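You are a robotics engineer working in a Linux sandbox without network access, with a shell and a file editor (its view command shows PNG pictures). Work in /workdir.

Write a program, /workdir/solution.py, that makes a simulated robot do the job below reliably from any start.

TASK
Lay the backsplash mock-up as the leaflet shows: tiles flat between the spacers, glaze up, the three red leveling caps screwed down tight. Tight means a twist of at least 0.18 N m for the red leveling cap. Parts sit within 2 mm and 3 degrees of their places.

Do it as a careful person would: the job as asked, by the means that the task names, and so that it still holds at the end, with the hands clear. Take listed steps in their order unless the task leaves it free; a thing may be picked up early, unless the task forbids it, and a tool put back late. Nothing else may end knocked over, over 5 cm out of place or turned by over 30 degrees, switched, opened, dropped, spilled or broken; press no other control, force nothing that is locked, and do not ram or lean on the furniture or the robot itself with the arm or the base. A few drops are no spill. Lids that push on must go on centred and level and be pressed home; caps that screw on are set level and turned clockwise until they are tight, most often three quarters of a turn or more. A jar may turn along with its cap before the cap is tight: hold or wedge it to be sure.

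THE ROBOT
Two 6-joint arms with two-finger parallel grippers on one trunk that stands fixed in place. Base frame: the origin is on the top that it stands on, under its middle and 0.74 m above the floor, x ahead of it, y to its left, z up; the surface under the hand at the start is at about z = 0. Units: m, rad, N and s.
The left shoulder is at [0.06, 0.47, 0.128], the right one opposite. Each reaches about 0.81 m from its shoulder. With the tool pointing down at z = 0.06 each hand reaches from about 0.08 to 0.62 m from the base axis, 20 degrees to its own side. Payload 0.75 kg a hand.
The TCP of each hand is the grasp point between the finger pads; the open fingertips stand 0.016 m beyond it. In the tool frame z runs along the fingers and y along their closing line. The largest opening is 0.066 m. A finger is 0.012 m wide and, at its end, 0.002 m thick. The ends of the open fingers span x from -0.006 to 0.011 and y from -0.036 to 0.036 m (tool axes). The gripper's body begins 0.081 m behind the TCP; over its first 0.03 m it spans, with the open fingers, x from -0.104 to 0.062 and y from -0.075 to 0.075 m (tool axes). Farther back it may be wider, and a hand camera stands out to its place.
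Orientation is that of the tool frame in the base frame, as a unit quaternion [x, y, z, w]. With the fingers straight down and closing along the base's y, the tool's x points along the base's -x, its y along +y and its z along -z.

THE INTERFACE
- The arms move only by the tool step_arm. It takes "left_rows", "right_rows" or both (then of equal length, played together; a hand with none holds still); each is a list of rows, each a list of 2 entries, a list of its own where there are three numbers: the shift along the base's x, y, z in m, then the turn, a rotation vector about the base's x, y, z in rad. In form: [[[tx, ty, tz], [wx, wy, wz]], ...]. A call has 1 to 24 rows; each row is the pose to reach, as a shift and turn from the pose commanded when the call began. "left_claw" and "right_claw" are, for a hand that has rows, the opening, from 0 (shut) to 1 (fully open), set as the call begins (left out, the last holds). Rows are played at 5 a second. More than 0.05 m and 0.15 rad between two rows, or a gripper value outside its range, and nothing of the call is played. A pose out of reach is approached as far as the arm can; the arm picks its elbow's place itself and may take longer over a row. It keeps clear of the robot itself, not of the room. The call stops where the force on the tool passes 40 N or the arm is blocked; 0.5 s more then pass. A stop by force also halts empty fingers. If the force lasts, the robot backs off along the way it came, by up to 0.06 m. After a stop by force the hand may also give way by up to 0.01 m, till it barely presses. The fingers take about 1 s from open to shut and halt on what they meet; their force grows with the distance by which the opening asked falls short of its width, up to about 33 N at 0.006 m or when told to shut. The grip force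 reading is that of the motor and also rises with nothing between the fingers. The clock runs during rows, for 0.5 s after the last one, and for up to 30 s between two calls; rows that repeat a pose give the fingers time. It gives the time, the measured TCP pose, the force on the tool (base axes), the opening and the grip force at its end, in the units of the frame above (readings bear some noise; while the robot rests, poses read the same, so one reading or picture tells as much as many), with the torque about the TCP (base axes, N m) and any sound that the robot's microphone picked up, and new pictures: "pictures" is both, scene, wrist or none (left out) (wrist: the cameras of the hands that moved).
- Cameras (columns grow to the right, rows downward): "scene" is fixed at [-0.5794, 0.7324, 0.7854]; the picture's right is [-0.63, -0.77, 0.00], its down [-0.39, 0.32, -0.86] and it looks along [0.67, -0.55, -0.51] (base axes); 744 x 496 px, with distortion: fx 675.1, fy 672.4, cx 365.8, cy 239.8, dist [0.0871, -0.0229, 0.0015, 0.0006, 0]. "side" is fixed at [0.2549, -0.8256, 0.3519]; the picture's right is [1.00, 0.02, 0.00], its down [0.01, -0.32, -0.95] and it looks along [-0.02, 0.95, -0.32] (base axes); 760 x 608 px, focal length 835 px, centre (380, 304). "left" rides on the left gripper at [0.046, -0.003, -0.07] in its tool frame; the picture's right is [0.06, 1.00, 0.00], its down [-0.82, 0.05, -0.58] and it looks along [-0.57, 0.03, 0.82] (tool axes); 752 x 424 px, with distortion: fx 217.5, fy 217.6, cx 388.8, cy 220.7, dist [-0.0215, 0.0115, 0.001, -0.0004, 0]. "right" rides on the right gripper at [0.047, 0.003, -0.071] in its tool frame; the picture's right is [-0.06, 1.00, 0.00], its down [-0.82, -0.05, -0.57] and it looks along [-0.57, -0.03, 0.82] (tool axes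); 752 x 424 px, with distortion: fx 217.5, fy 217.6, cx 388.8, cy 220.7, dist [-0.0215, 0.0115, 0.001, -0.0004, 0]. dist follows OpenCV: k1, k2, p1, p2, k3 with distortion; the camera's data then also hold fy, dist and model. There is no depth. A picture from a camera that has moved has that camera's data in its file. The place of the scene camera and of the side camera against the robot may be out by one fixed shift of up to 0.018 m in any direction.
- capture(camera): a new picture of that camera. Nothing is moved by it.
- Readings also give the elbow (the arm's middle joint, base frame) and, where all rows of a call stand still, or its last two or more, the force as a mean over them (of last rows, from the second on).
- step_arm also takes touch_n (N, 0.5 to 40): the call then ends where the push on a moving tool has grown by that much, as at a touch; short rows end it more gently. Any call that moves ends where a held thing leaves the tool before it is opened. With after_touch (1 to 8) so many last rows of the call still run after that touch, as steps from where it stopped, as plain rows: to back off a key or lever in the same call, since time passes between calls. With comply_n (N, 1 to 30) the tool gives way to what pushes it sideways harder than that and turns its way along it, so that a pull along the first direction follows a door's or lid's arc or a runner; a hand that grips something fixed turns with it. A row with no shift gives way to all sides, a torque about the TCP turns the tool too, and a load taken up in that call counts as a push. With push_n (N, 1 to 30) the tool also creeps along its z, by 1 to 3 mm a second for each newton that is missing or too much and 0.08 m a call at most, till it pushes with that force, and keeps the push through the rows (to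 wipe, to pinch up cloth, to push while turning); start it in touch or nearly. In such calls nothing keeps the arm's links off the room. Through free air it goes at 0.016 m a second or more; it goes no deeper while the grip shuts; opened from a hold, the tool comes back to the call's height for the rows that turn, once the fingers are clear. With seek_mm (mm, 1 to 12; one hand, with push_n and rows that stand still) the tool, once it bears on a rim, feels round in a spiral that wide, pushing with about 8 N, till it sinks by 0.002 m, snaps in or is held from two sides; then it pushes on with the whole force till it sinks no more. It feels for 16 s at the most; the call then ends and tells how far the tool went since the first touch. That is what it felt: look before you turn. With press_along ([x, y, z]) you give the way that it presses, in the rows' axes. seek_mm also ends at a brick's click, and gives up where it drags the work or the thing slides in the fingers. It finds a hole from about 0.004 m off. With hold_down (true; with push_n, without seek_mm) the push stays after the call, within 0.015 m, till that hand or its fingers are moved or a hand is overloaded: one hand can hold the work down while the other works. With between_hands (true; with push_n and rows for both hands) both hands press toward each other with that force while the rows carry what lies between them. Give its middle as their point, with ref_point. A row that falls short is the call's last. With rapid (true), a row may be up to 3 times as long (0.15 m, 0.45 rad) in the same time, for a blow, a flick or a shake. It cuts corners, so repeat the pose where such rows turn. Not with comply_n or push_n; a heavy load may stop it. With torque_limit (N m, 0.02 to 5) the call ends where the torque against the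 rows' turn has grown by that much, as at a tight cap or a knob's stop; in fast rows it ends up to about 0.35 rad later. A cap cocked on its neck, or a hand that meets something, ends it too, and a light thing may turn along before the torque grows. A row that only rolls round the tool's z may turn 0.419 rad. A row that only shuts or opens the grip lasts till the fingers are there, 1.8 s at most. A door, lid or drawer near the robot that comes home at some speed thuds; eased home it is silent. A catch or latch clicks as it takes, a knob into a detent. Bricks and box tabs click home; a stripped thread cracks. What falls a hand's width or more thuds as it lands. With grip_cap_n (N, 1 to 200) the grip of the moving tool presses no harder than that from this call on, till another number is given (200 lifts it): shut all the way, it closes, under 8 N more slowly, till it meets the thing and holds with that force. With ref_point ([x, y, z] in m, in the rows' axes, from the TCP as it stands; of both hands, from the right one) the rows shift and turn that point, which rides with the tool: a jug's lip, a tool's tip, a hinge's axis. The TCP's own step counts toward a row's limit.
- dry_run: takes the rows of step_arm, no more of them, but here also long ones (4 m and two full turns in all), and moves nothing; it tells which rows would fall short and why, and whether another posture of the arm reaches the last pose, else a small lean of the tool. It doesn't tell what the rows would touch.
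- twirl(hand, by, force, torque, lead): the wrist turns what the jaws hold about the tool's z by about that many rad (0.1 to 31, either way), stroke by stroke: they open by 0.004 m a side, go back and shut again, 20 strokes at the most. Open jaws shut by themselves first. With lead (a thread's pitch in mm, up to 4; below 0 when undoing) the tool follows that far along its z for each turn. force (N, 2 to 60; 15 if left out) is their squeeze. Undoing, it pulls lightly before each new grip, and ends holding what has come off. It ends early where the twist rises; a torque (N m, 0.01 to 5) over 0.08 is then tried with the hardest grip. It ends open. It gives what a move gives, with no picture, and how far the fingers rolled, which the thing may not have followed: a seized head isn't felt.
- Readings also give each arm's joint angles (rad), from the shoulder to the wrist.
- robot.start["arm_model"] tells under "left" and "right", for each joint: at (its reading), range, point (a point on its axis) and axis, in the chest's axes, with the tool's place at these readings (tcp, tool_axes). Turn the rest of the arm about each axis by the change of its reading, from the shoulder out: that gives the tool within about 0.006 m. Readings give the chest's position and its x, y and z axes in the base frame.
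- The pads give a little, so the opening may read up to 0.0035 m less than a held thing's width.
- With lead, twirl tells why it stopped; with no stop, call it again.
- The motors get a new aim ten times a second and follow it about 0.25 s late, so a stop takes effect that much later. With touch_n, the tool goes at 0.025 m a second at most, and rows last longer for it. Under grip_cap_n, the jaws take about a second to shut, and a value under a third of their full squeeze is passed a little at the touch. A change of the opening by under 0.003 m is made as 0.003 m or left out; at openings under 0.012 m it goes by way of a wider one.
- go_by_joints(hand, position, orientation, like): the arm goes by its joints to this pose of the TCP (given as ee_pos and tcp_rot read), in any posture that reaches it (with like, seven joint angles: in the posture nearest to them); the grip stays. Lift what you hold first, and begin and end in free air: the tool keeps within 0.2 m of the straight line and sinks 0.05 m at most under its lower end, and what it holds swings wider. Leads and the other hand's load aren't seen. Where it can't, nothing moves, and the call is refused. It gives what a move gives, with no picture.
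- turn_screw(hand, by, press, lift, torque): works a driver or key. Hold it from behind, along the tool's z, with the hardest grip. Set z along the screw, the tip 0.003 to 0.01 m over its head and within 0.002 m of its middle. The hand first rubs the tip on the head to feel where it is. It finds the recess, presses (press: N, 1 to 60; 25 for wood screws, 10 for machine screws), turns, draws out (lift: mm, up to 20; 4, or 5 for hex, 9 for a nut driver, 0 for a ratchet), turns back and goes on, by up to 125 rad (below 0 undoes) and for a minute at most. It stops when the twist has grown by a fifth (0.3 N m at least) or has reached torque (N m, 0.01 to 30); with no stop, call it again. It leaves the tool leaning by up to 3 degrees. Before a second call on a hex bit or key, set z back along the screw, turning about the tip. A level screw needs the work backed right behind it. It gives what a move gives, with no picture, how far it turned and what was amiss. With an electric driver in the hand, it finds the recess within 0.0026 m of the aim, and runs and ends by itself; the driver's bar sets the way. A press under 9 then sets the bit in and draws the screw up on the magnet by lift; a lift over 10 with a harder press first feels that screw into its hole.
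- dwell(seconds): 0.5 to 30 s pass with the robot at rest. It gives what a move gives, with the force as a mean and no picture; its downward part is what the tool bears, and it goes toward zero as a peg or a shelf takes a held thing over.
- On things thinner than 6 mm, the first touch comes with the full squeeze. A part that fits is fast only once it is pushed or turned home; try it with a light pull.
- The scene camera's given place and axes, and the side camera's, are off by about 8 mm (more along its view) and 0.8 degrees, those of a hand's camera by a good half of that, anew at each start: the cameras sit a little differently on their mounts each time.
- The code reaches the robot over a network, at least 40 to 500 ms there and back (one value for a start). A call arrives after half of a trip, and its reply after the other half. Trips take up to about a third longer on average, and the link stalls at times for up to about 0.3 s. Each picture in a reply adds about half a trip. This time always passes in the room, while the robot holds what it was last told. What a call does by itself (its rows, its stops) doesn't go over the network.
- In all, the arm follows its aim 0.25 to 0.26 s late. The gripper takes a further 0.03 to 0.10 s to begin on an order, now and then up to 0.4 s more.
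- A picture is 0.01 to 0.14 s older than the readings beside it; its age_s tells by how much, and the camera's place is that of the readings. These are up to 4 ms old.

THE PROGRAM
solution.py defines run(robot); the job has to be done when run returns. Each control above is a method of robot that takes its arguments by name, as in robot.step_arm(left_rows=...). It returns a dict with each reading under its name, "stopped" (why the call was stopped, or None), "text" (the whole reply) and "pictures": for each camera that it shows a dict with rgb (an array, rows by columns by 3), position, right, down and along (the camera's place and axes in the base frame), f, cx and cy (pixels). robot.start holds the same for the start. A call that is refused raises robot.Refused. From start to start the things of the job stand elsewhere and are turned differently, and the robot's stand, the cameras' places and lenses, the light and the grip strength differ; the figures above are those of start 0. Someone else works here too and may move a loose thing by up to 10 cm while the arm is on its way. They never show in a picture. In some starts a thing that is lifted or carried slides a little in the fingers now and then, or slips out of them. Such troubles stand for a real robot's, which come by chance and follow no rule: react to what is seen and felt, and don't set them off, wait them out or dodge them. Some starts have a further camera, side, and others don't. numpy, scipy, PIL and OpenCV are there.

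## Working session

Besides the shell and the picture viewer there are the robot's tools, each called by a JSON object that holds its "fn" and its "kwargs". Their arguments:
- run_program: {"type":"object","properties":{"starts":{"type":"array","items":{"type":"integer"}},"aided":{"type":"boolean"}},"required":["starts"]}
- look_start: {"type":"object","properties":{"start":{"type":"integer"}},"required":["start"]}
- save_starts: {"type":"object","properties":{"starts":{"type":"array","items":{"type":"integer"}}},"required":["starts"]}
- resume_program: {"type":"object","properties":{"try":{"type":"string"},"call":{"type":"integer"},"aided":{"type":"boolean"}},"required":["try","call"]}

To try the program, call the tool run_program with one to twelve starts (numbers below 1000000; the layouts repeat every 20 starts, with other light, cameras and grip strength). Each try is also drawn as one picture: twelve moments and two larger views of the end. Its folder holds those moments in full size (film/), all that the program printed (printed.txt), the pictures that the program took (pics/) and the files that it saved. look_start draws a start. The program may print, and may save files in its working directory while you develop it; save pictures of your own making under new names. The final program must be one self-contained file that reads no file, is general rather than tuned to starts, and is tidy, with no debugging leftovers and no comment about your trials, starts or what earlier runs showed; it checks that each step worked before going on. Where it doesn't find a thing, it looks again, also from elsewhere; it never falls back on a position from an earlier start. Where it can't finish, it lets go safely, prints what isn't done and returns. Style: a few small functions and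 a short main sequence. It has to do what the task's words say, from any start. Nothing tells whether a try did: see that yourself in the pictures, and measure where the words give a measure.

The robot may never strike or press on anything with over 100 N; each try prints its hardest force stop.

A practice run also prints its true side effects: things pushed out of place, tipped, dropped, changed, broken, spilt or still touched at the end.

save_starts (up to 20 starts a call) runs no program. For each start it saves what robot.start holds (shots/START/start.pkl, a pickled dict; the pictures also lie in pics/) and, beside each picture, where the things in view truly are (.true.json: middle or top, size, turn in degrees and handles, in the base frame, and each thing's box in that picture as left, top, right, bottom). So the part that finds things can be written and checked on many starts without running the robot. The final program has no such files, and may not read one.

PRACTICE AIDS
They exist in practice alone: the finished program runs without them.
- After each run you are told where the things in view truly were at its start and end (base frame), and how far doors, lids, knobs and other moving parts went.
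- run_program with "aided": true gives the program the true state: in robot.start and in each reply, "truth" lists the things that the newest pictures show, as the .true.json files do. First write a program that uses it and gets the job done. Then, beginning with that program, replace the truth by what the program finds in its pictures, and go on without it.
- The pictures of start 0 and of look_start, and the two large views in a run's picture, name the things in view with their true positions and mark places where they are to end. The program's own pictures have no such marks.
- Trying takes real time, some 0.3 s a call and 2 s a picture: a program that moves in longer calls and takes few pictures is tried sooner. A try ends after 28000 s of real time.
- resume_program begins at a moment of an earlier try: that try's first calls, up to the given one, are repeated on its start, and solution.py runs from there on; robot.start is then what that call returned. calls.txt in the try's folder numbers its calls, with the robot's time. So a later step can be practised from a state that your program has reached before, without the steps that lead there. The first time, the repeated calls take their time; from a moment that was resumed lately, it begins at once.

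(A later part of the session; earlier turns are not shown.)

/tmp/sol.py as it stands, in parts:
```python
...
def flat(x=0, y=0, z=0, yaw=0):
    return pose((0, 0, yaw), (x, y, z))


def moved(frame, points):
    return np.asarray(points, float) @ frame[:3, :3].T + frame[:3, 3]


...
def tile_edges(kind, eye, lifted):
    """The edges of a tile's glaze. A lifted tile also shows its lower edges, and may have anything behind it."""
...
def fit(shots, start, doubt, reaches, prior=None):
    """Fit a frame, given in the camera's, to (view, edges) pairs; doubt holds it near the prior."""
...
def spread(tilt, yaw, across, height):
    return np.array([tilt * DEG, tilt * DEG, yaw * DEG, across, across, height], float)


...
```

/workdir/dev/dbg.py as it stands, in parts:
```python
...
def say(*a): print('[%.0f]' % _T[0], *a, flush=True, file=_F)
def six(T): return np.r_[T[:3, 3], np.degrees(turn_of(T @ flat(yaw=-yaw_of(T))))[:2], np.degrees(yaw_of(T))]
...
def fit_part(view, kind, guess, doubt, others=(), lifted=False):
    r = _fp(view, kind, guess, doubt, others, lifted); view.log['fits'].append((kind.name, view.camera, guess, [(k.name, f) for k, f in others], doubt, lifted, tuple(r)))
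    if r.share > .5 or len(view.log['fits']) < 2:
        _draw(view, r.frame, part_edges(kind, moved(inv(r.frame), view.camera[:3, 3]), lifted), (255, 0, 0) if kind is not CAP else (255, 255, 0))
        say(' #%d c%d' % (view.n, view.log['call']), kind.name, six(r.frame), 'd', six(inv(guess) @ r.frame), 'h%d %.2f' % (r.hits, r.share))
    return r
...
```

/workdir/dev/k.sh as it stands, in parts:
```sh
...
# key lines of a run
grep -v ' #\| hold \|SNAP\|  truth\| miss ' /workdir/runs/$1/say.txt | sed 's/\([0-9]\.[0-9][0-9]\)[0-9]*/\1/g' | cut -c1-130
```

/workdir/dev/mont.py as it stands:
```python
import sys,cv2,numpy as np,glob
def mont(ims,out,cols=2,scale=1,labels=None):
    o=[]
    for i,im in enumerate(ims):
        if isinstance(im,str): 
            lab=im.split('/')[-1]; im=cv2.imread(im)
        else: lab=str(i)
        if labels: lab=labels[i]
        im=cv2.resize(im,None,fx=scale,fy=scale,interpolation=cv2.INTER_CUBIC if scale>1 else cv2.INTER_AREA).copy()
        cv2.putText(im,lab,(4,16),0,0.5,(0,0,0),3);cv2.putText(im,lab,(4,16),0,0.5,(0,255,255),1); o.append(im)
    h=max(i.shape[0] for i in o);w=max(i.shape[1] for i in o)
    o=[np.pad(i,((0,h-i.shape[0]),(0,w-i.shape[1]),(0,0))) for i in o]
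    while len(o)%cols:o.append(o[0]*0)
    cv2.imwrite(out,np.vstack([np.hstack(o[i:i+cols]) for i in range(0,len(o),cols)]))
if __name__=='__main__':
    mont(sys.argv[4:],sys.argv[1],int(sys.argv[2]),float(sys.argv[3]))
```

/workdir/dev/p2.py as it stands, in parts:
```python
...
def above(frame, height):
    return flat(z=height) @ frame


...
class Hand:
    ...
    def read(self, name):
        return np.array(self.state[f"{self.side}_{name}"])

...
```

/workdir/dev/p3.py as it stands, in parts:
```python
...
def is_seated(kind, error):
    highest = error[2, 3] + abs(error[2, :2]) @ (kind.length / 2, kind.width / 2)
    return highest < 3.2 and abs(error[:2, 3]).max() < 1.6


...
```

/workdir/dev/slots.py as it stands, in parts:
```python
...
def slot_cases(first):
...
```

View /tmp/m.png

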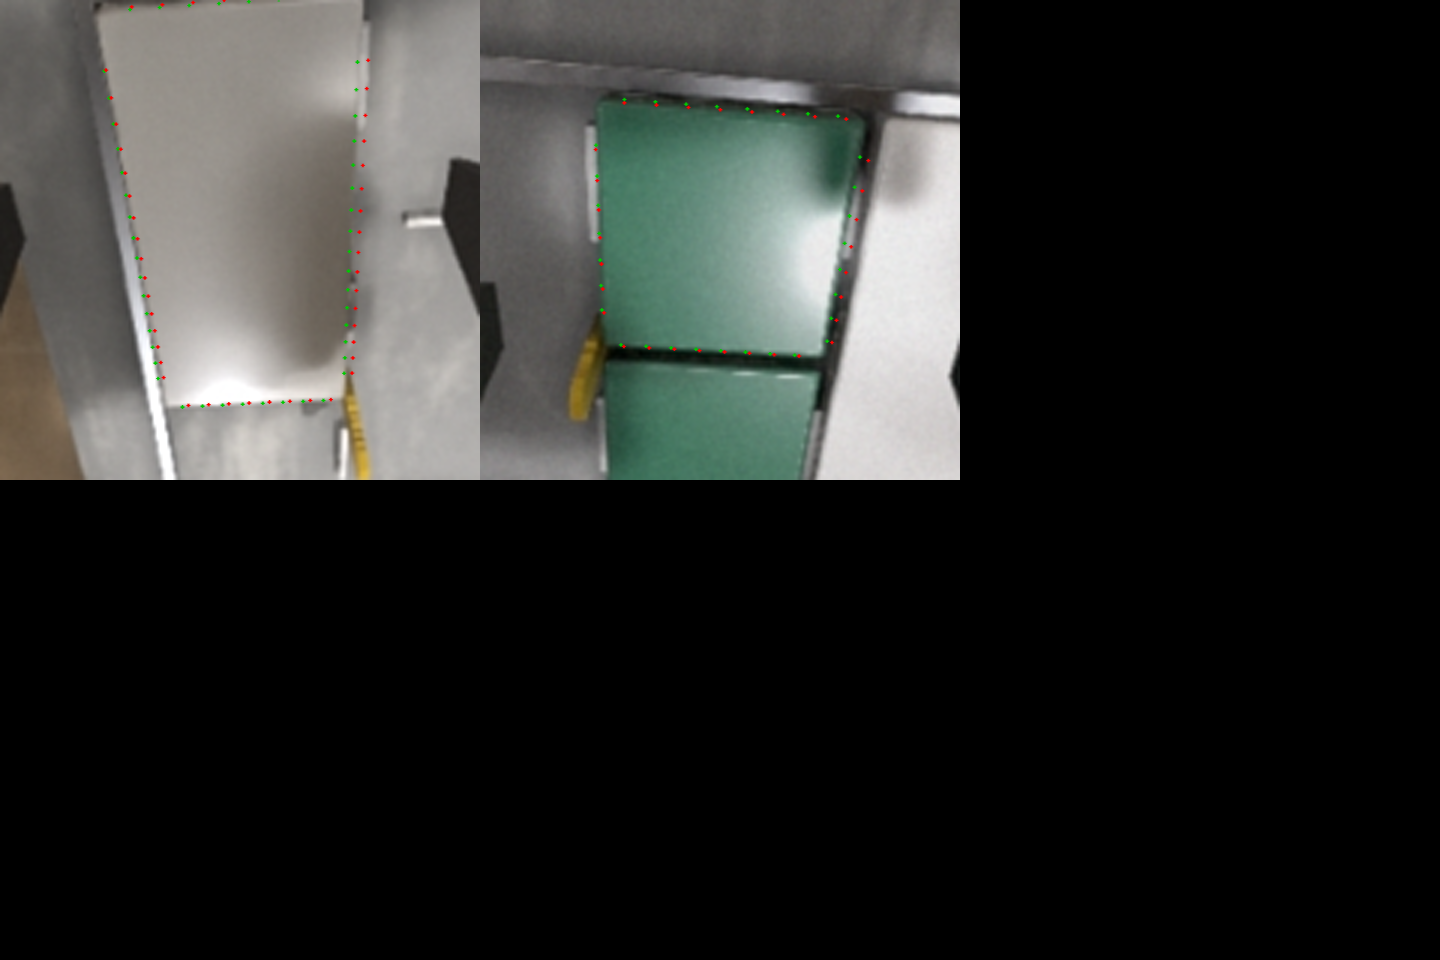

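```bash
cd /workdir && cat > dev/slot2.py <<'EOF'
exec(open('/workdir/dev/slots.py').read())
rows=[]
for run,n,v,kind,slot,T,laid,F in slot_cases(12):
    eye=moved(inv(slot),v.camera[:3,3]); prior=inv(v.camera)@slot
    out=[]
    for len_ in (0,0.5):
        e=tile_edges(kind,eye,False); e[:,12]=np.maximum(e[:,12],len_)
        tight=max((fit([(v,e)],prior@flat(x,y),spread(0.05,0.7,0.7,0.15),(2,2,1.5,1.5),prior) for x in (-.7,.7) for y in (-.7,.7)),key=lambda r:r.hits)
        out.append(tight)
    fr=max((fit_part(v,kind,above(slot,up),spread(4,1.5,1.5,2)) for up in (0,4)),key=lambda r:r.hits)
    e=tile_edges(kind,eye,False); e[:,12]=0.5
    fl=fit([(v,e)],inv(v.camera)@fr.frame,spread(4,1.5,1.5,2),(2,1.5))
    err=inv(slot)@fr.frame
    rows.append((T[1][2]<5.6,run[:3]+run[9:],n,kind.name[6:10],T[1]-slot[:3,3]+(0,0,5),T[2],is_seated(kind,err),fr.share,fl.share,out[0].share,out[1].share,six(inv(prior)@out[1].frame)[[0,1,5]]))
print(len(rows),sum(r[0] for r in rows))
for r in sorted(rows,key=lambda r:(r[0],r[10]-r[8])):
    if not r[0] or not r[6] or r[10]-r[8]<-0.05: print(r[0],r[1],r[2],r[3],r[4],r[5],r[6],'free %.2f len %.2f | tight %.2f len %.2f'%r[7:11],r[11])
EOF
python dev/slot2.py
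```

```text
134 65
False 0195 15 tile [-0.3  3.6  3.0] 6 False free 1.00 len 0.99 | tight 0.52 len 0.36 [-0.5 -0.1 -0.0]
False 0152 31 tile [0.1 2.0 3.0] 6 False free 0.99 len 0.99 | tight 0.36 len 0.40 [ 0.2 -1.5  0.1]
False 01910 76 tile [ 0.4 -1.6  3.0] 6 False free 0.98 len 0.98 | tight 0.48 len 0.40 [ 0.1 -1.0 -1.0]
False 0152 23 tile [0.8 2.9 3.0] 6 False free 0.80 len 0.92 | tight 0.49 len 0.34 [-0.4 -0.1  0.0]
False 0198 28 tile [2.8 0.3 3.0] 3 False free 0.93 len 0.98 | tight 0.71 len 0.46 [ 0.3 -0.1  0.4]
False 0152 81 half [ 3.4 -0.4  3.0] 6 False free 0.92 len 0.98 | tight 0.44 len 0.47 [-0.9 -0.5 -0.6]
False 0195 38 half [-4.1  1.0  3.0] 6 False free 0.95 len 0.98 | tight 0.49 len 0.50 [-0.1 -0.4  1.3]
False 0154 50 half [ 4.6 -1.2  3.0] 6 False free 0.92 len 0.99 | tight 0.37 len 0.52 [1.4 0.2 0.2]
False 01912 53 half [4.5 0.2 3.0] 6 False free 0.93 len 0.96 | tight 0.47 len 0.50 [ 0.4 -0.8 -1.3]
False 0195 39 half [-3.1  1.2  3.0] 6 False free 0.95 len 0.98 | tight 0.51 len 0.52 [-0.1 -0.3  1.2]
False 01912 43 half [-4.7  0.4  3.0] 7 False free 0.83 len 0.98 | tight 0.54 len 0.54 [ 0.1  0.5 -0.4]
False 0195 37 half [-4.1  1.0  3.0] 6 False free 0.94 len 0.95 | tight 0.50 len 0.52 [-0.1 -0.4  1.3]
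False 01912 54 half [3.4 1.0 3.0] 6 False free 0.89 len 0.92 | tight 0.45 len 0.49 [ 0.6 -0.1 -0.3]
False 0198 77 half [ 3.2 -0.2  3.0] 6 False free 0.89 len 0.89 | tight 0.47 len 0.46 [ 1.1 -0.6 -0.7]
False 01912 42 half [-5.7  0.3  3.0] 7 False free 0.82 len 0.97 | tight 0.54 len 0.54 [ 0.3  0.6 -0.4]
False 01917 47 half [5.4 0.2 3.0] 7 False free 0.87 len 0.91 | tight 0.50 len 0.51 [-0.1  0.1  1.0]
False 0195 54 tile [-4.4  0.9  3.0] 3 False free 0.88 len 0.91 | tight 0.45 len 0.50 [-1.2 -0.5  0.4]
False 0193 15 tile [-0.4  3.5  3.0] 6 False free 0.81 len 0.87 | tight 0.39 len 0.48 [-0.0  1.9 -0.5]
False 01910 51 half [2.8 1.5 3.0] 6 False free 0.89 len 0.98 | tight 0.61 len 0.60 [0.2 0.5 0.5]
False 01910 59 half [-5.4  0.1  3.0] 7 False free 0.84 len 0.85 | tight 0.43 len 0.47 [ 1.6 -0.3 -0.1]
False 0150 15 tile [2.2 1.1 3.0] 3 False free 0.95 len 0.95 | tight 0.58 len 0.58 [0.7 0.5 0.3]
False 01912 44 half [-3.7  0.5  3.0] 6 False free 0.88 len 0.91 | tight 0.54 len 0.53 [ 0.1  0.6 -0.5]
False 01910 50 half [3.8 1.5 3.0] 6 False free 0.88 len 0.93 | tight 0.56 len 0.57 [-0.0  0.6  0.2]
False 01910 49 half [4.8 1.4 3.0] 7 False free 0.87 len 0.95 | tight 0.56 len 0.59 [1.7 0.5 0.1]
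False 01910 62 half [-3.4  0.0  3.0] 6 False free 0.85 len 0.86 | tight 0.50 len 0.50 [ 1.6  0.8 -0.3]
False 01910 61 half [-4.4  0.1  3.0] 6 False free 0.88 len 0.84 | tight 0.41 len 0.49 [ 1.6 -0.3 -0.1]
False 01917 39 acce [3.4 0.7 3.0] 3 False free 0.93 len 0.91 | tight 0.47 len 0.56 [-1.7 -0.0  0.1]
False 01910 60 half [-4.4  0.1  3.0] 7 False free 0.86 len 0.89 | tight 0.44 len 0.55 [ 1.6 -0.2 -0.0]
False 01919 56 half [4.2 0.2 3.0] 7 False free 0.94 len 0.94 | tight 0.59 len 0.59 [0.1 0.5 0.3]
False 01912 45 half [-2.7  0.6  3.0] 6 False free 0.87 len 0.91 | tight 0.56 len 0.57 [ 0.1  0.6 -0.3]
False 01917 37 acce [4.7 0.0 3.0] 3 False free 0.90 len 0.90 | tight 0.45 len 0.57 [-1.7  0.5  1.0]
False 01917 38 acce [3.4 0.7 3.0] 3 False free 0.90 len 0.92 | tight 0.49 len 0.60 [ 1.8 -0.0  0.1]
False 0150 30 tile [2.1 1.1 3.0] 3 False free 0.96 len 0.96 | tight 0.63 len 0.64 [0.8 0.5 0.6]
False 0150 32 tile [2.1 1.1 3.0] 3 False free 0.96 len 0.96 | tight 0.62 len 0.63 [0.7 0.6 0.5]
False 0198 66 half [-4.0  1.1  3.0] 6 False free 0.84 len 0.93 | tight 0.62 len 0.61 [ 0.3 -0.4  0.8]
False 0150 29 tile [2.1 1.1 3.0] 3 False free 0.94 len 0.94 | tight 0.62 len 0.63 [0.9 0.5 0.5]
False 0150 27 tile [2.1 1.1 3.0] 3 False free 0.97 len 0.97 | tight 0.66 len 0.67 [0.8 0.6 0.6]
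False 0150 13 tile [2.2 1.1 3.0] 3 False free 0.94 len 0.93 | tight 0.62 len 0.62 [0.8 0.6 0.5]
False 0191 51 half [4.3 0.5 3.0] 6 False free 0.94 len 0.96 | tight 0.41 len 0.65 [ 1.4  0.5 -0.3]
False 0150 10 tile [2.2 1.1 3.0] 3 False free 0.96 len 0.96 | tight 0.64 len 0.67 [0.8 0.6 0.5]
False 0150 31 tile [2.1 1.1 3.0] 3 False free 0.95 len 0.95 | tight 0.65 len 0.65 [0.8 0.6 0.6]
False 0150 9 tile [2.2 1.1 3.0] 3 False free 0.96 len 0.94 | tight 0.62 len 0.64 [-1.7  0.6  0.5]
False 0150 11 tile [2.2 1.1 3.0] 3 False free 0.96 len 0.94 | tight 0.64 len 0.65 [0.9 0.5 0.4]
False 0150 28 tile [2.1 1.1 3.0] 3 False free 0.95 len 0.94 | tight 0.66 len 0.66 [0.8 0.5 0.5]
False 0152 55 half [-2.1  0.8  3.0] 6 False free 0.76 len 0.85 | tight 0.54 len 0.57 [0.1 0.7 0.5]
False 0150 12 tile [2.2 1.1 3.0] 3 False free 0.93 len 0.91 | tight 0.60 len 0.62 [0.9 0.6 0.5]
False 0198 30 tile [2.8 0.3 3.0] 3 False free 0.93 len 0.98 | tight 0.68 len 0.70 [ 2.0 -0.1  0.7]
False 0198 32 tile [2.8 0.3 3.0] 3 False free 0.91 len 0.97 | tight 0.69 len 0.70 [ 1.9 -0.0  0.9]
False 0150 14 tile [2.2 1.1 3.0] 3 False free 0.93 len 0.92 | tight 0.63 len 0.65 [0.8 0.6 0.6]
False 0198 29 tile [2.8 0.3 3.0] 3 False free 0.95 len 0.99 | tight 0.71 len 0.72 [ 2.1 -0.1  0.6]
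False 0150 26 tile [2.1 1.1 3.0] 3 False free 0.92 len 0.91 | tight 0.65 len 0.65 [0.8 0.7 0.5]
False 0191 42 half [-4.8 -1.0  3.0] 7 False free 0.97 len 0.99 | tight 0.61 len 0.74 [-2.0  0.2  0.3]
False 01919 81 tile [-0.4 -2.5  3.0] 6 False free 0.98 len 1.00 | tight 0.68 len 0.75 [ 0.1 -1.9 -0.6]
False 0198 33 tile [3.0 1.3 3.0] 3 False free 0.91 len 0.96 | tight 0.69 len 0.71 [ 2.0 -0.0  0.8]
False 01919 48 half [-4.5 -0.7  3.0] 6 False free 0.96 len 0.99 | tight 0.58 len 0.74 [-2.0  0.2 -0.5]
False 0198 31 tile [2.8 0.3 3.0] 3 False free 0.91 len 0.96 | tight 0.69 len 0.73 [ 2.0 -0.0  0.7]
False 01919 73 tile [ 0.0 -1.4  3.0] 6 False free 0.83 len 0.92 | tight 0.63 len 0.69 [ 0.5 -2.2  0.7]
False 01910 18 tile [-3.1  0.2  3.0] 3 False free 0.92 len 0.95 | tight 0.71 len 0.73 [-1.8  0.0 -0.2]
False 0191 43 half [-4.8 -1.0  3.0] 7 False free 1.00 len 1.00 | tight 0.54 len 0.78 [-1.7 -0.5  0.6]
False 01910 20 tile [-3.1  0.2  3.0] 3 False free 0.94 len 0.95 | tight 0.71 len 0.73 [-1.8  0.1 -0.2]
False 01910 21 tile [-3.1  0.2  3.0] 3 False free 0.92 len 0.92 | tight 0.70 len 0.70 [-1.7  0.2 -0.3]
False 0154 22 tile [-6.0  0.3  3.0] 3 False free 0.79 len 0.84 | tight 0.57 len 0.62 [-1.2 -0.3  0.2]
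False 01910 17 tile [-3.1  0.2  3.0] 3 False free 0.93 len 0.95 | tight 0.70 len 0.73 [-1.7 -0.0 -0.2]
False 01910 28 tile [-4.1  0.2  3.0] 3 False free 0.93 len 0.94 | tight 0.73 len 0.73 [-2.0  0.3 -0.1]
False 01910 19 tile [-3.1  0.2  3.0] 3 False free 0.92 len 0.94 | tight 0.71 len 0.74 [-1.8  0.8 -1.2]
False 01910 16 tile [-4.1  0.2  3.0] 3 False free 0.90 len 0.92 | tight 0.71 len 0.71 [-1.9  0.1 -0.2]
False 01917 22 tile [-3.0 -0.3  3.0] 3 False free 0.85 len 0.93 | tight 0.72 len 0.73 [-2.1  0.5 -0.7]
False 0152 54 half [-3.1  0.7  3.0] 6 False free 0.72 len 0.85 | tight 0.54 len 0.67 [-1.9  0.7  0.6]
False 01917 23 tile [-3.0 -0.3  3.0] 3 False free 0.88 len 0.91 | tight 0.75 len 0.84 [-2.1  0.9 -1.2]
True 0198 78 half [0.2 0.4 0.0] 0 True free 0.91 len 0.95 | tight 0.81 len 0.80 [ 0.1  0.1 -0.6]
True 0195 47 half [ 0.0 -0.1  0.0] 0 True free 0.97 len 0.95 | tight 0.81 len 0.81 [ 0.1 -0.4 -0.4]
True 01912 62 tile [-0.8  0.6  0.0] 0 True free 0.90 len 0.96 | tight 0.86 len 0.87 [-0.8  0.3 -0.0]
True 0198 67 half [1.1 1.1 0.0] 0 False free 0.94 len 0.93 | tight 0.86 len 0.85 [0.4 0.0 0.1]
True 01912 55 half [-0.6  0.5  0.0] 0 True free 0.94 len 0.93 | tight 0.85 len 0.86 [ 0.3  1.1 -0.1]
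True 0198 68 half [1.1 1.1 0.0] 0 False free 0.95 len 0.96 | tight 0.89 len 0.89 [ 0.3 -0.1  0.1]
True 0152 56 half [-0.1  0.9  0.0] 0 True free 0.94 len 0.95 | tight 0.89 len 0.88 [-0.3  0.4  0.6]
True 0193 18 tile [-0.8  0.5  0.0] 0 False free 0.72 len 0.80 | tight 0.65 len 0.73 [ 0.5 -0.4 -0.2]
True 0195 40 half [0.0 0.8 0.0] 0 True free 0.90 len 0.89 | tight 0.83 len 0.83 [ 0.2  0.1 -0.1]
True 0198 69 half [1.1 1.1 0.0] 0 False free 0.90 len 0.88 | tight 0.84 len 0.82 [ 0.4 -0.2  0.2]
True 0191 66 tile [ 0.4 -0.5  0.0] 0 True free 0.99 len 0.99 | tight 0.94 len 0.94 [ 0.2  0.3 -0.0]
True 0193 20 tile [-0.8  0.5  0.0] 0 False free 0.72 len 0.79 | tight 0.63 len 0.77 [ 0.5 -0.3 -0.4]
True 0193 16 tile [-0.8  0.5  0.0] 0 False free 0.71 len 0.81 | tight 0.60 len 0.82 [ 0.5 -0.2 -0.5]
True 0193 17 tile [-0.6  1.5  0.0] 0 False free 0.71 len 0.75 | tight 0.53 len 0.85 [-0.1  0.2  0.0]
True 0193 19 tile [-0.6  1.5  0.0] 0 False free 0.68 len 0.74 | tight 0.52 len 0.86 [ 0.0  0.2 -0.0]
```

```bash
cd /workdir && for s in 12 10; do grep -v ' hold \|SNAP\| miss \| #' runs/019_start$s/say.txt | sed 's/\([0-9]\.[0-9][0-9]\)[0-9]*/\1/g; s/board \[.*//' | cut -c1-110 | grep -A22 '===== green half' | head -26; echo; done
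```

```text
[254] ===== green half tile [-76.5   0.0] [610.8 589.7]
[261] pick right green half tile 1.02
[292] lower 0.60 [-83.3  -2.4  25.7  -0.4   0.2  -0.2]
[293] lower 0.98 [-82.8  -1.9  19.3  -0.4   0.1   0.1]
[304] dragged [2.6 9.1 5.3] from [-2.3  1.1]
[307] dragged [11.5 10.5  3.7] from [-2.3  1.1]
[313]    truth white field tile [-51.2  51.4   5.0] -180.0 0 [0.03, 0.04] 
[313]    truth white field tile [50.5 51.8  5.0] -180.0 0 [0.03, 0.04] 
[313]    truth green accent tile [-0.6  0.2  5.0] -180.0 0 [0.03, 0.04] 
[313]    truth green half tile [-82.2   0.3   8.0] -180.0 7 [0.03, 0.04] 
[313] misfit [-4.6  0.4  1.9 -0.9  6.6  0.4]
[323] dragged [7.3 3.3 5.2] from [-3.5  0.1]
[328]    truth white field tile [-51.2  51.4   5.0] -180.0 0 [0.03, 0.04] 
[328]    truth white field tile [50.5 51.8  5.0] -180.0 0 [0.03, 0.04] 
[328]    truth green accent tile [-0.6  0.2  5.0] -180.0 0 [0.03, 0.04] 
[328]    truth green half tile [-81.2   0.4   8.0] -180.0 7 [0.03, 0.04] 
[328] misfit [-3.8  0.3  1.8  0.6  6.1  0.5]
[339] dragged [12.0  3.3  4.2] from [-2.4  0.6]
[344]    truth white field tile [-51.2  51.4   5.0] -180.0 0 [0.03, 0.04] 
[344]    truth white field tile [50.5 51.8  5.0] -180.0 0 [0.03, 0.04] 
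[344]    truth green accent tile [-0.6  0.2  5.0] -180.0 0 [0.03, 0.04] 
[344]    truth green half tile [-80.2   0.5   8.0] -180.0 6 [0.03, 0.04] 
[344] misfit [-4.1  0.2  2.3  1.7  1.9  0.5]
--
[380] ===== green half tile [76.5  0.0] [528.8 505.1]
[390] pick right green half tile 1.22

[382] ===== green half tile [76.5  0.0] [593.2 614.4]
[389] pick right green half tile 1.21
[411] relay [-64.0  24.0  20.0   0.0   0.0   0.0]
[423] lower 1.25 [-63.7  25.3  23.5   0.7   0.1  90.0]
[440] pick left green half tile 3.05
[470] lower 0.99 [ 82.6  -2.3  26.2  -0.1  -0.2 180.0]
[478] lower 0.63 [ 83.7  -3.1  18.4  -0.1  -0.2 180.0]
[491] dragged [1.1 5.9 8.5] from [ 3.2 -0.1]
[494] dragged [-9.0  7.1  5.9] from [ 3.2 -0.1]
[500]    truth white field tile [-51.1  51.1   5.0] 0.0 0 [0.03, 0.04] 
[500]    truth white field tile [50.0 52.5  5.0] 0.0 0 [0.03, 0.04] 
[500]    truth green accent tile [-0.8  0.3  5.0] 0.0 0 [0.03, 0.04] 
[500]    truth green half tile [81.3  1.4  8.0] -91.0 7 [0.03, 0.04] 
[500] misfit [ 4.3  0.2  2.3 -0.0 -6.4 -1.0]
[513] dragged [-7.3  2.4  5.7] from [3.1 0.2]
[521]    truth white field tile [-51.1  51.1   5.0] 0.0 0 [0.03, 0.04] 
[521]    truth white field tile [50.0 52.5  5.0] 0.0 0 [0.03, 0.04] 
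[521]    truth green accent tile [-0.8  0.3  5.0] 0.0 0 [0.03, 0.04] 
[521]    truth green half tile [80.3  1.5  8.0] -91.0 6 [0.03, 0.04] 
[521] misfit [ 3.2  0.3  2.1 -0.4 -6.7 -0.8]
[532] dragged [-9.5  2.9  6.7] from [2.1 0.1]
[541]    truth white field tile [-51.1  51.1   5.0] 0.0 0 [0.03, 0.04] 
[541]    truth white field tile [50.0 52.5  5.0] 0.0 0 [0.03, 0.04] 
--
[559] ===== green half tile [-76.5   0.0] [517.4 534.7]
[570] pick right green half tile 1.24
```

```bash
cd /workdir && grep push_n runs/019_start12/moves.txt | sed -n 13,30p | cut -c1-230
```

```text
[339] c226 r n11 cmd [-11.4   0.2   0.0   0.0   0.0   0.0] got [-13.8  -1.0  -0.1  -0.7   0.3   0.1] lag [-1.0  0.7  1.0  1.0 -1.0 -0.4] F [-6.0 -8.6 -0.8] st568  {'push_n': 3} 
[351] c234 r n6 cmd [0.0 0.0 0.0 0.0 0.0 0.0] got [ 0.4  0.8 -0.1  0.5 -0.6 -0.1] lag [ 0.4 -0.4 -1.0  1.0  1.0 -0.7] F [4.7 5.1 2.1] st574  {'push_n': 3} 
[354] c235 r n11 cmd [ 0.1  5.9 -0.0  0.0  0.0  0.0] got [ 2.8  9.6  0.1  1.1 -1.0 -0.2] lag [ 0.0 -0.1 -1.0  1.0  1.0 -1.0] F [6.6 9.1 9.0] st578  {'push_n': 3} 
[357] c236 r n11 cmd [-10.0   0.1   0.0   0.0   0.0   0.0] got [-13.6  -5.3   0.0  -0.9   0.7   0.1] lag [ 0.2  0.8 -1.0  0.5 -1.0  0.0] F [-4.7 -7.7 -1.5] st570  {'push_n': 3} 
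[372] c246 r n6 cmd [0.0 0.0 0.0 0.0 0.0 0.0] got [ 1.0  1.1 -0.2  0.2 -0.2 -0.1] lag [-1.0  0.9 -0.5  0.5  1.0 -1.0] F [-2.5 -2.0  7.3] st573  {'push_n': 3} 
[374] c247 r n11 cmd [-8.7  0.1  0.0  0.0  0.0  0.0] got [-7.0 -3.0 -1.2 -0.2  0.1 -0.2] lag [ 1.0  1.0 -1.0  0.8  1.0 -0.5] F [-5.6 -8.4 -0.9] st567  {'push_n': 3} 
[432] c285 r n6 cmd [0.0 0.0 0.0 0.0 0.0 0.0] got [-0.2 -0.2 -2.8  0.0 -0.0 -0.0] lag [ 0.9  0.9 -0.4 -1.0  1.0  0.4] F [ 0.7 -0.3  4.2] st523  {'push_n': 3} 
[435] c286 r n11 cmd [-0.1 -7.1  0.0  0.0  0.0  0.0] got [-1.9 -9.2  0.2 -0.4  0.2  0.2] lag [ 0.4  1.0 -1.0 -1.0 -1.0  1.0] F [-2.2 -6.8 -0.1] st515  {'push_n': 3} 
[438] c287 r n11 cmd [12.0 -0.1 -0.0  0.0  0.0  0.0] got [ 9.2  4.5 -1.1  0.5  0.0  0.5] lag [-1.0  0.5  0.1 -1.0  1.0  1.0] F [1.7 2.5 6.6] st521  {'push_n': 3} 
[450] c295 r n6 cmd [0.0 0.0 0.0 0.0 0.0 0.0] got [ 0.5  0.7 -3.3  0.2 -0.1  0.0] lag [ 0.9  0.8 -0.3  0.5  1.0  1.0] F [0.1 1.7 5.2] st523  {'push_n': 3} 
[453] c296 r n11 cmd [ 0.0  5.9 -0.0  0.0  0.0  0.0] got [ 2.8  7.2  0.0  0.1 -0.1 -0.2] lag [ 1.0  0.3  1.0  0.9 -0.4  1.0] F [3.3 6.5 9.3] st530  {'push_n': 3} 
[456] c297 r n11 cmd [10.3 -0.0 -0.0  0.0  0.0  0.0] got [ 4.1  0.1 -0.8 -0.3  0.2  1.0] lag [-1.0  0.5 -0.3 -0.3 -0.4  1.0] F [0.4 0.7 6.9] st533  {'push_n': 3} 
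[469] c305 r n6 cmd [0.0 0.0 0.0 0.0 0.0 0.0] got [ 0.6  0.9 -1.6  0.2 -0.2  0.0] lag [-1.0  0.9 -0.3  1.0  1.0 -1.0] F [0.0 0.9 4.6] st523  {'push_n': 3} 
[472] c306 r n11 cmd [ 0.0  5.7 -0.0  0.0  0.0  0.0] got [ 3.1  6.8 -0.4  0.2 -0.2 -0.2] lag [ 0.7  0.5  0.9  1.0  1.0 -0.6] F [3.8 7.2 8.7] st530  {'push_n': 3} 
[474] c307 r n11 cmd [10.8 -0.1 -0.0  0.0  0.0  0.0] got [ 8.6 -2.0 -2.0 -0.4  0.4  0.3] lag [ 0.2  0.6 -0.3 -1.0  0.4  1.0] F [0.6 2.0 9.9] st533  {'push_n': 3} 
[530] c344 l n6 cmd [0.0 0.0 0.0 0.0 0.0 0.0] got [ 0.5 -0.1 -5.3 -0.1 -0.1  0.1] lag [-0.8  0.8 -1.0  0.6  1.0 -0.9] F [ 0.4 -1.1  9.7] st542  {'push_n': 3} 
[532] c345 l n11 cmd [-8.1  0.7  0.0  0.0  0.0  0.0] got [-8.5  4.5 -1.9  0.6  0.4  0.1] lag [ 0.7  0.8 -1.0  0.5 -1.0 -0.3] F [-5.2  6.8 -0.3] st535  {'push_n': 3} 
[535] c346 l n11 cmd [-0.6 -7.2  0.0  0.0  0.0  0.0] got [  4.3 -10.0  -0.1  -0.6  -0.4   0.2] lag [ 1.0  0.1  1.0  0.6  1.0 -0.2] F [ 4.4 -5.3 10.2] st543  {'push_n': 3} 
```

```bash
cd /workdir && cat > dev/draws.py <<'EOF'
import re,sys,glob,pickle,numpy as np
np.set_printoptions(suppress=True, linewidth=200, precision=1, floatmode='fixed')
num=lambda s:np.array([float(x) for x in s.split()])
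for r in sorted(glob.glob('/workdir/runs/%s_*'%sys.argv[1])):
    cur=None;D=[];T=[]
    for l in open(r+'/say.txt'):
        m=re.search(r'===== (.*?) \[(.*?)\]',l)
        if m: cur=m.group(1);slot=num(m.group(2));k=0;D=[]
        m=re.search(r'dragged \[(.*?)\] from \[(.*?)\]',l)
        if m: D.append(num(m.group(1)))
        m=re.search(r'truth (.*?) \[(.*?)\]',l)
        if m and norm(num(m.group(2))[:2]-slot)<15 if (norm:=np.linalg.norm) and m else False: t=num(m.group(2))-np.r_[slot,5]
        if 'misfit' in l and 'cap' not in cur:
            k+=1
            if k<=int(sys.argv[2]): print(r[-2:],cur[6:11],slot,k,'OK ' if t[2]<1 else 'no ',t[:2],*D)
            D=[]
EOF
python dev/draws.py 019 1
```

```text
t1 tile [51.0 51.0] 1 OK  [0.2 0.0] [-17.5   5.5   1.4] [-14.0  -6.7   1.9]
t1 tile [-51.0  51.0] 1 OK  [-0.9 -1.4] [19.3  2.4  0.5] [14.2 -7.1  0.7]
t1 accen [0.0 0.0] 1 OK  [-0.2 -0.8]
t1 half  [-76.5   0.0] 1 no  [-4.8 -1.0] [-0.9  7.8  3.7] [10.1 10.9  2.4]
t1 half  [76.5  0.0] 1 no  [4.3 0.5] [1.4 7.2 3.7] [-9.7 10.6  2.3]
t1 tile [ 51.0 -51.0] 1 OK  [0.4 0.9] [-19.1  -5.0   0.8] [-14.0   1.6   0.9]
t1 tile [-51.0 -51.0] 1 OK  [ 0.4 -0.5] [18.5  1.1  0.2] [18.9  5.3  0.0]
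10 tile [51.0 51.0] 1 OK  [-1.0  0.5] [-18.6   2.6   5.5] [-16.7  -8.7   2.0]
10 tile [-51.0  51.0] 1 no  [-4.1  0.2] [14.5 -2.3  3.4] [18.5 -9.8  3.2]
10 accen [0.0 0.0] 1 OK  [-0.8  0.3]
10 half  [76.5  0.0] 1 no  [4.8 1.4] [1.1 5.9 8.5] [-9.0  7.1  5.9]
10 half  [-76.5   0.0] 1 no  [-5.4  0.1] [ 1.5 10.4  3.2] [ 8.1 11.3  2.5]
10 tile [ 51.0 -51.0] 1 no  [ 0.4 -1.6] [-15.4  -2.1   3.8] [-10.6  10.0   2.1]
10 tile [-51.0 -51.0] 1 OK  [-0.6  0.0] [16.0 -2.2  3.5] [14.6  8.7  5.3]
12 tile [-51.0  51.0] 1 OK  [-0.2  0.4] [16.9  3.5  4.5] [14.6 -9.7  1.7]
12 tile [51.0 51.0] 1 OK  [-0.4 -0.2] [-20.3   2.8   1.6] [-19.5  -6.7   1.8]
12 accen [0.0 0.0] 1 OK  [-0.6  0.2]
12 half  [-76.5   0.0] 1 no  [-5.7  0.3] [2.6 9.1 5.3] [11.5 10.5  3.7]
12 half  [76.5  0.0] 1 no  [4.5 0.2] [ 4.2 10.5  3.5] [-5.0  5.8  2.3]
12 tile [-51.0 -51.0] 1 OK  [-0.8  0.6] [18.1 -4.7  0.3] [12.8  5.1  0.2]
12 tile [ 51.0 -51.0] 1 OK  [0.0 0.1] [-14.8   3.3   0.6] [-18.8   9.0   0.5]
17 tile [51.0 51.0] 1 OK  [-0.6  0.7] [-10.6  -1.9   1.7] [-14.8 -11.2   1.7]
17 tile [-51.0  51.0] 1 no  [-3.0 -0.3] [17.1 -1.5  2.7] [19.4 -5.5  2.8]
17 accen [0.0 0.0] 1 no  [4.7 0.0]
17 half  [76.5  0.0] 1 no  [5.4 0.2] [4.8 8.5 3.7] [-3.8  4.1  3.0]
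17 half  [-76.5   0.0] 1 OK  [-0.1 -0.4] [-2.0  9.6  3.4] [12.8  6.6  1.0]
19 tile [51.0 51.0] 1 OK  [0.1 0.0] [-18.1   1.6   2.1] [-14.4  -8.3   1.8]
19 tile [-51.0  51.0] 1 OK  [-1.4 -1.0] [22.0  3.0  1.2] [17.0 -7.1  2.8]
19 accen [0.0 0.0] 1 OK  [-0.6  0.3]
19 half  [-76.5   0.0] 1 no  [-4.5 -0.7] [0.7 6.1 3.4] [12.2 10.5  2.1]
19 half  [76.5  0.0] 1 no  [4.2 0.2] [1.2 6.4 3.7] [-9.2  9.5  2.3]
19 tile [ 51.0 -51.0] 1 no  [ 0.0 -1.4] [-17.8   2.3   2.9] [-19.8   6.2   2.3]
19 tile [-51.0 -51.0] 1 no  [-0.4 -2.5] [18.6  3.2  3.0] [18.1  5.4  2.9]
t3 tile [51.0 51.0] 1 no  [-0.4  3.5] [-16.4   5.1   4.4] [-13.5  -7.5   6.4]
t5 tile [-51.0  51.0] 1 no  [-0.3  3.6] [15.2  1.7  3.8] [13.7 -8.6  2.8]
t5 tile [51.0 51.0] 1 OK  [0.3 0.1] [-15.4   4.9   1.4] [-17.1  -8.1   1.9]
t5 accen [0.0 0.0] 1 OK  [0.0 0.3]
t5 half  [-76.5   0.0] 1 no  [-4.1  1.0] [-1.6  9.2  4.8] [ 8.4 10.1  3.0]
t5 half  [76.5  0.0] 1 OK  [ 0.0 -0.1] [ 1.9 11.4  3.7] [-11.5   9.8   1.4]
t5 tile [-51.0 -51.0] 1 no  [-4.4  0.9] [17.5 -3.8  3.6] [12.8  6.7  3.3]
t5 tile [ 51.0 -51.0] 1 OK  [-0.3  0.1] [-19.6  -3.3   1.0] [-21.1   6.6   1.0]
t8 tile [-51.0  51.0] 1 OK  [-0.7 -0.8] [17.9  3.4  4.6] [14.5 -7.1  1.8]
t8 tile [51.0 51.0] 1 no  [2.8 0.3] [-16.3  -0.9   3.3] [-19.7  -6.5   3.2]
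t8 accen [0.0 0.0] 1 OK  [1.0 0.1]
t8 half  [-76.5   0.0] 1 no  [-4.0  1.1] [-5.1 14.0  4.0] [8.8 8.0 4.2]
t8 half  [76.5  0.0] 1 no  [ 3.2 -0.2] [ 4.8 10.1  3.8] [-8.1  5.7  2.3]
t8 tile [-51.0 -51.0] 1 OK  [0.4 0.8] [12.8 -3.4  3.7] [13.5  7.0  0.6]
t8 tile [ 51.0 -51.0] 1 OK  [-0.4  0.7] [-12.5   0.1   2.9] [-16.7  10.5   1.0]
```

```bash
cd /workdir && cat > dev/holds.py <<'EOF'
import re,sys,glob,numpy as np
np.set_printoptions(suppress=True, linewidth=200, precision=1, floatmode='fixed')
for r in sorted(sum((glob.glob('/workdir/runs/%s_*'%a) for a in sys.argv[1:]),[])):
    last=None;n=0
    for l in open(r+'/say.txt'):
        if '] pick' in l: last=None;what=l.strip()[:40];n+=1
        m=re.search(r'hold \[(.*?)\] (\S+)',l)
        if m:
            h=np.array([float(x) for x in m.group(1).split()])
            if last is not None and (abs(h-last)>(1.5,1.5,1.8,3,3,3)).any(): print(r[14:],what,last,'->',h,m.group(2)[:4])
            last=h
        if 'SOUND' in l or 'TROUBLE' in l or 'STOP' in l: print(r[14:],l.strip()[:150])
EOF
python dev/holds.py 019; for s in 17 19; do grep -B14 -m1 'no room' runs/019_start$s/say.txt | grep -v truth | cut -c1-150; done
```

```text
019_start1 [766] STOP left stopped in row 8 (left hand): the torque grew by the amount asked; the commanded pose is now the measured one
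019_start1 [936] STOP left stopped in row 8 (left hand): the torque grew by the amount asked; the commanded pose is now the measured one
019_start1 [972] TROUBLE the leveling cap is not where it was seen
019_start1 [988] TROUBLE the fingers have no room at the leveling cap
019_start10 [28] pick left white tile 0.954398394606 [ 0.8 -0.3  1.4 -0.0 -0.1  1.0] -> [ 1.3 -0.2  0.8 -0.2 -3.7  0.4] 47.1
019_start10 [245] TROUBLE the white tile does not settle between its spacers
019_start10 [254] pick left white tile 1.11607803509 [ 1.4 -0.2 -1.4 -0.5 -0.5 -0.7] -> [ 2.5 -0.2 -2.1 -0.2 -4.3 -0.3] 47.1
019_start10 [1091] STOP left stopped in row 8 (left hand): the torque grew by the amount asked; the commanded pose is now the measured one
019_start10 [1219] STOP right stopped in row 6 (right hand): the torque grew by the amount asked; the commanded pose is now the measured one
019_start10 [1345] STOP right stopped in row 8 (right hand): the torque grew by the amount asked; the commanded pose is now the measured one
019_start12 [664] TROUBLE the fingers do not get down beside the leveling cap
019_start12 [798] STOP left stopped in row 7 (left hand): the torque grew by the amount asked; the commanded pose is now the measured one
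019_start12 [908] STOP right stopped in row 10 (right hand): the torque grew by the amount asked; the commanded pose is now the measured one
019_start12 [1029] STOP right stopped in row 7 (right hand): the torque grew by the amount asked; the commanded pose is now the measured one
019_start17 [506] pick right green half tile 1.70344 [-1.5 -0.1  0.6 -0.6  3.3  0.0] -> [ 1.5  0.2 -0.3  0.8 -1.7  0.5] 47.0
019_start17 [576] TROUBLE the fingers have no room at the white tile
019_start17 [590] TROUBLE the fingers have no room at the white tile
019_start19 [547] TROUBLE the fingers have no room at the white tile
019_start19 [707] pick left white tile 1.07608586493 [ 0.1  0.5  0.2 -0.3 -1.4 -0.3] -> [ 0.5 -0.4 -1.8 -0.4 -0.3 -0.6] 47.4
019_start19 [892] STOP right stopped in row 8 (right hand): the torque grew by the amount asked; the commanded pose is now the measured one
019_start19 [1020] STOP right stopped in row 8 (right hand): the torque grew by the amount asked; the commanded pose is now the measured one
019_start19 [1146] STOP right stopped in row 7 (right hand): the torque grew by the amount asked; the commanded pose is now the measured one
019_start3 [210] TROUBLE the white tile does not settle between its spacers
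019_start3 [242] TROUBLE the white tile is not in the fingers
019_start3 [245] STOP right stopped in row 5 (right hand): the held thing left the tool; the commanded pose is now the measured one
019_start5 [186] pick left green accent tile 1.2753 [-0.3 -0.1 -0.5 -0.3  0.4 -0.2] -> [ 0.8 -0.2 -1.1 -0.4 -4.1 -0.3] 47.3
019_start5 [233] pick right green half tile 1.16176 [-2.0  1.3 -2.7  1.9  4.0 -0.0] -> [-3.8  0.3 -5.2  1.0  5.6  0.3] 46.9
019_start5 [392] pick left white tile 1.17438313390 [ 0.4 -0.2 -0.7 -0.5 -0.1 -0.0] -> [-1.5 -0.3 -1.6 -0.1 -2.0 -0.1] 47.3
019_start5 [652] STOP left stopped in row 9 (left hand): the torque grew by the amount asked; the commanded pose is now the measured one
019_start5 [768] STOP right stopped in row 11 (right hand): the torque grew by the amount asked; the commanded pose is now the measured one
019_start5 [876] STOP right stopped in row 9 (right hand): the torque grew by the amount asked; the commanded pose is now the measured one
019_start8 [327] TROUBLE the white tile does not settle between its spacers
019_start8 [1084] STOP left stopped in row 8 (left hand): the torque grew by the amount asked; the commanded pose is now the measured one
019_start8 [1206] STOP right stopped in row 7 (right hand): the torque grew by the amount asked; the commanded pose is now the measured one
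019_start8 [1335] STOP right stopped in row 8 (right hand): the torque grew by the amount asked; the commanded pose is now the measured one
[569]  #55 c319 green half tile [215.5  -9.2  40.4  -1.7   0.5 -19.4] d [-0.3  0.0 -3.6 -1.8 -0.1 -0.3] h121 0.98
[569] misfit [-0.3  0.0  0.4 -1.8 -0.1 -0.3]
[569] ===== white tile [ 51.0 -51.0] [653.1 466.4]
[569] SNAP 319
[576]  #56 c323 white tile [430.1 313.2  25.8   0.0  -0.3  86.5] d [ 0.8  1.9  1.8 -0.3 -0.0  1.5] h192 1.00
[576]  #56 c323 white tile [266.4 322.8  25.9   0.1  -0.1  86.7] d [ 0.2  1.8  1.9 -0.1 -0.1  1.7] h192 1.00
[576]  #56 c323 white tile [343.0 316.7  35.5   0.5   0.4  -3.2] d [-5.0 -0.3 11.5  0.5  0.4 -3.2] h157 0.82
[576]  #56 c323 white tile [429.3 279.5  24.1   1.9  -0.8  88.0] d [ -0.7   2.1   0.1  -1.3  -1.6 -17.0] h122 0.64
[576] pick left white tile 135.1211205117064
[576] TROUBLE the fingers have no room at the white tile
[540]  #57 c302 green half tile [ 331.6 -120.9   39.4    1.0    1.1  -83.7] d [ 0.0 -0.2 -4.6 -1.0  1.1  0.6] h115 0.93
[540] misfit [-0.1  0.0 -1.1  0.6 -1.2  0.3]
[540] ===== white tile [ 51.0 -51.0] [619.3 452.8]
[540] SNAP 302
[547]  #58 c306 white tile [428.0 314.6  27.9  -0.3  -0.2  87.0] d [ 0.1  4.0  3.9 -0.2  0.3  2.0] h192 1.00
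[547]  #58 c306 white tile [265.0 323.0  28.4  -0.1  -0.2  87.0] d [ 0.3  1.2  4.4 -0.2  0.1  2.0] h192 1.00
[547]  #58 c306 white tile [343.1 317.7  33.6   0.3   0.0  -3.3] d [-2.9 -1.3  9.6  0.3  0.0 -3.3] h158 0.83
[547]  #58 c306 white tile [272.7 137.8  15.5   1.1   0.4 176.9] d [-0.6  1.6 -8.5 -1.1 -0.5  1.9] h111 0.58
[547] pick left white tile 134.6899655836973
[547] TROUBLE the fingers have no room at the white tile
```

```bash
cd /workdir && python dev/mont.py /tmp/m.png 2 0.62 runs/019_start17/dbg/056.jpg runs/019_start1/dbg/$(grep -B3 -m1 'not where it was seen' runs/019_start1/say.txt | grep -o '#[0-9]*' | tail -1 | tr -d '#' | xargs printf %03d).jpg && grep -B12 -A14 -m1 'not where it was seen' runs/019_start1/say.txt | grep -v truth | cut -c1-130
```

```text
[956]  #100 c522 board [333.2   9.2  29.9   0.1  -0.0 -95.2] d [ 0.1  0.5 -0.1  0.0  0.1 -0.1] h528 0.83
[956]  #100 c522 leveling cap [358.2   6.9  73.6   0.5  -0.2 -95.2] d [-0.2 -0.3  0.6  0.2  0.5  0.0] h66 1.00
[956]  #100 c522 leveling cap [358.2   6.8  73.8   0.6  -0.2 -95.2] d [-0.1 -0.3 -3.2  0.1  0.6  0.0] h66 1.00
[956] misfit [-0.2 -0.3  0.6  0.2  0.5  0.0]
[956] ===== leveling cap [ 51.0 -25.5] [586.5 529.1]
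[956] SNAP 522
[964]  #101 c526 leveling cap [ 281.8 -356.8   38.5   -0.2   -0.3   -0.0] d [ 1.8 -2.8 -8.5 -0.2 -0.3 -0.0] h69 1.00
[964] pick right leveling cap 0.05151306721703097
[970]  #102 c530 leveling cap [ 276.3 -356.7   40.9    0.1   -0.5   30.0] d [-4.7  2.8  2.3  0.1 -0.3  0.0] h66 1.00
[972]  #103 c532 leveling cap [ 276.3 -356.7   40.9    0.1   -0.5   30.0] d [-0.0 -0.0  0.0  0.0  0.0  0.0] h0 0.00
[972] TROUBLE the leveling cap is not where it was seen
[982]  #104 c538 leveling cap [303.9  77.4  57.6  -2.3   0.3  -0.0] d [-5.1 -7.6 14.6 -2.3  0.3 -0.0] h60 0.86
[988]  #105 c541 leveling cap [366.8  -2.7  56.4   0.4   2.2  -0.0] d [-8.2  4.3 13.4  0.4  2.2 -0.0] h60 0.85
[988] pick left leveling cap 142.07643324972855
[988] TROUBLE the fingers have no room at the leveling cap
[992] real 1225 cpu 39
```

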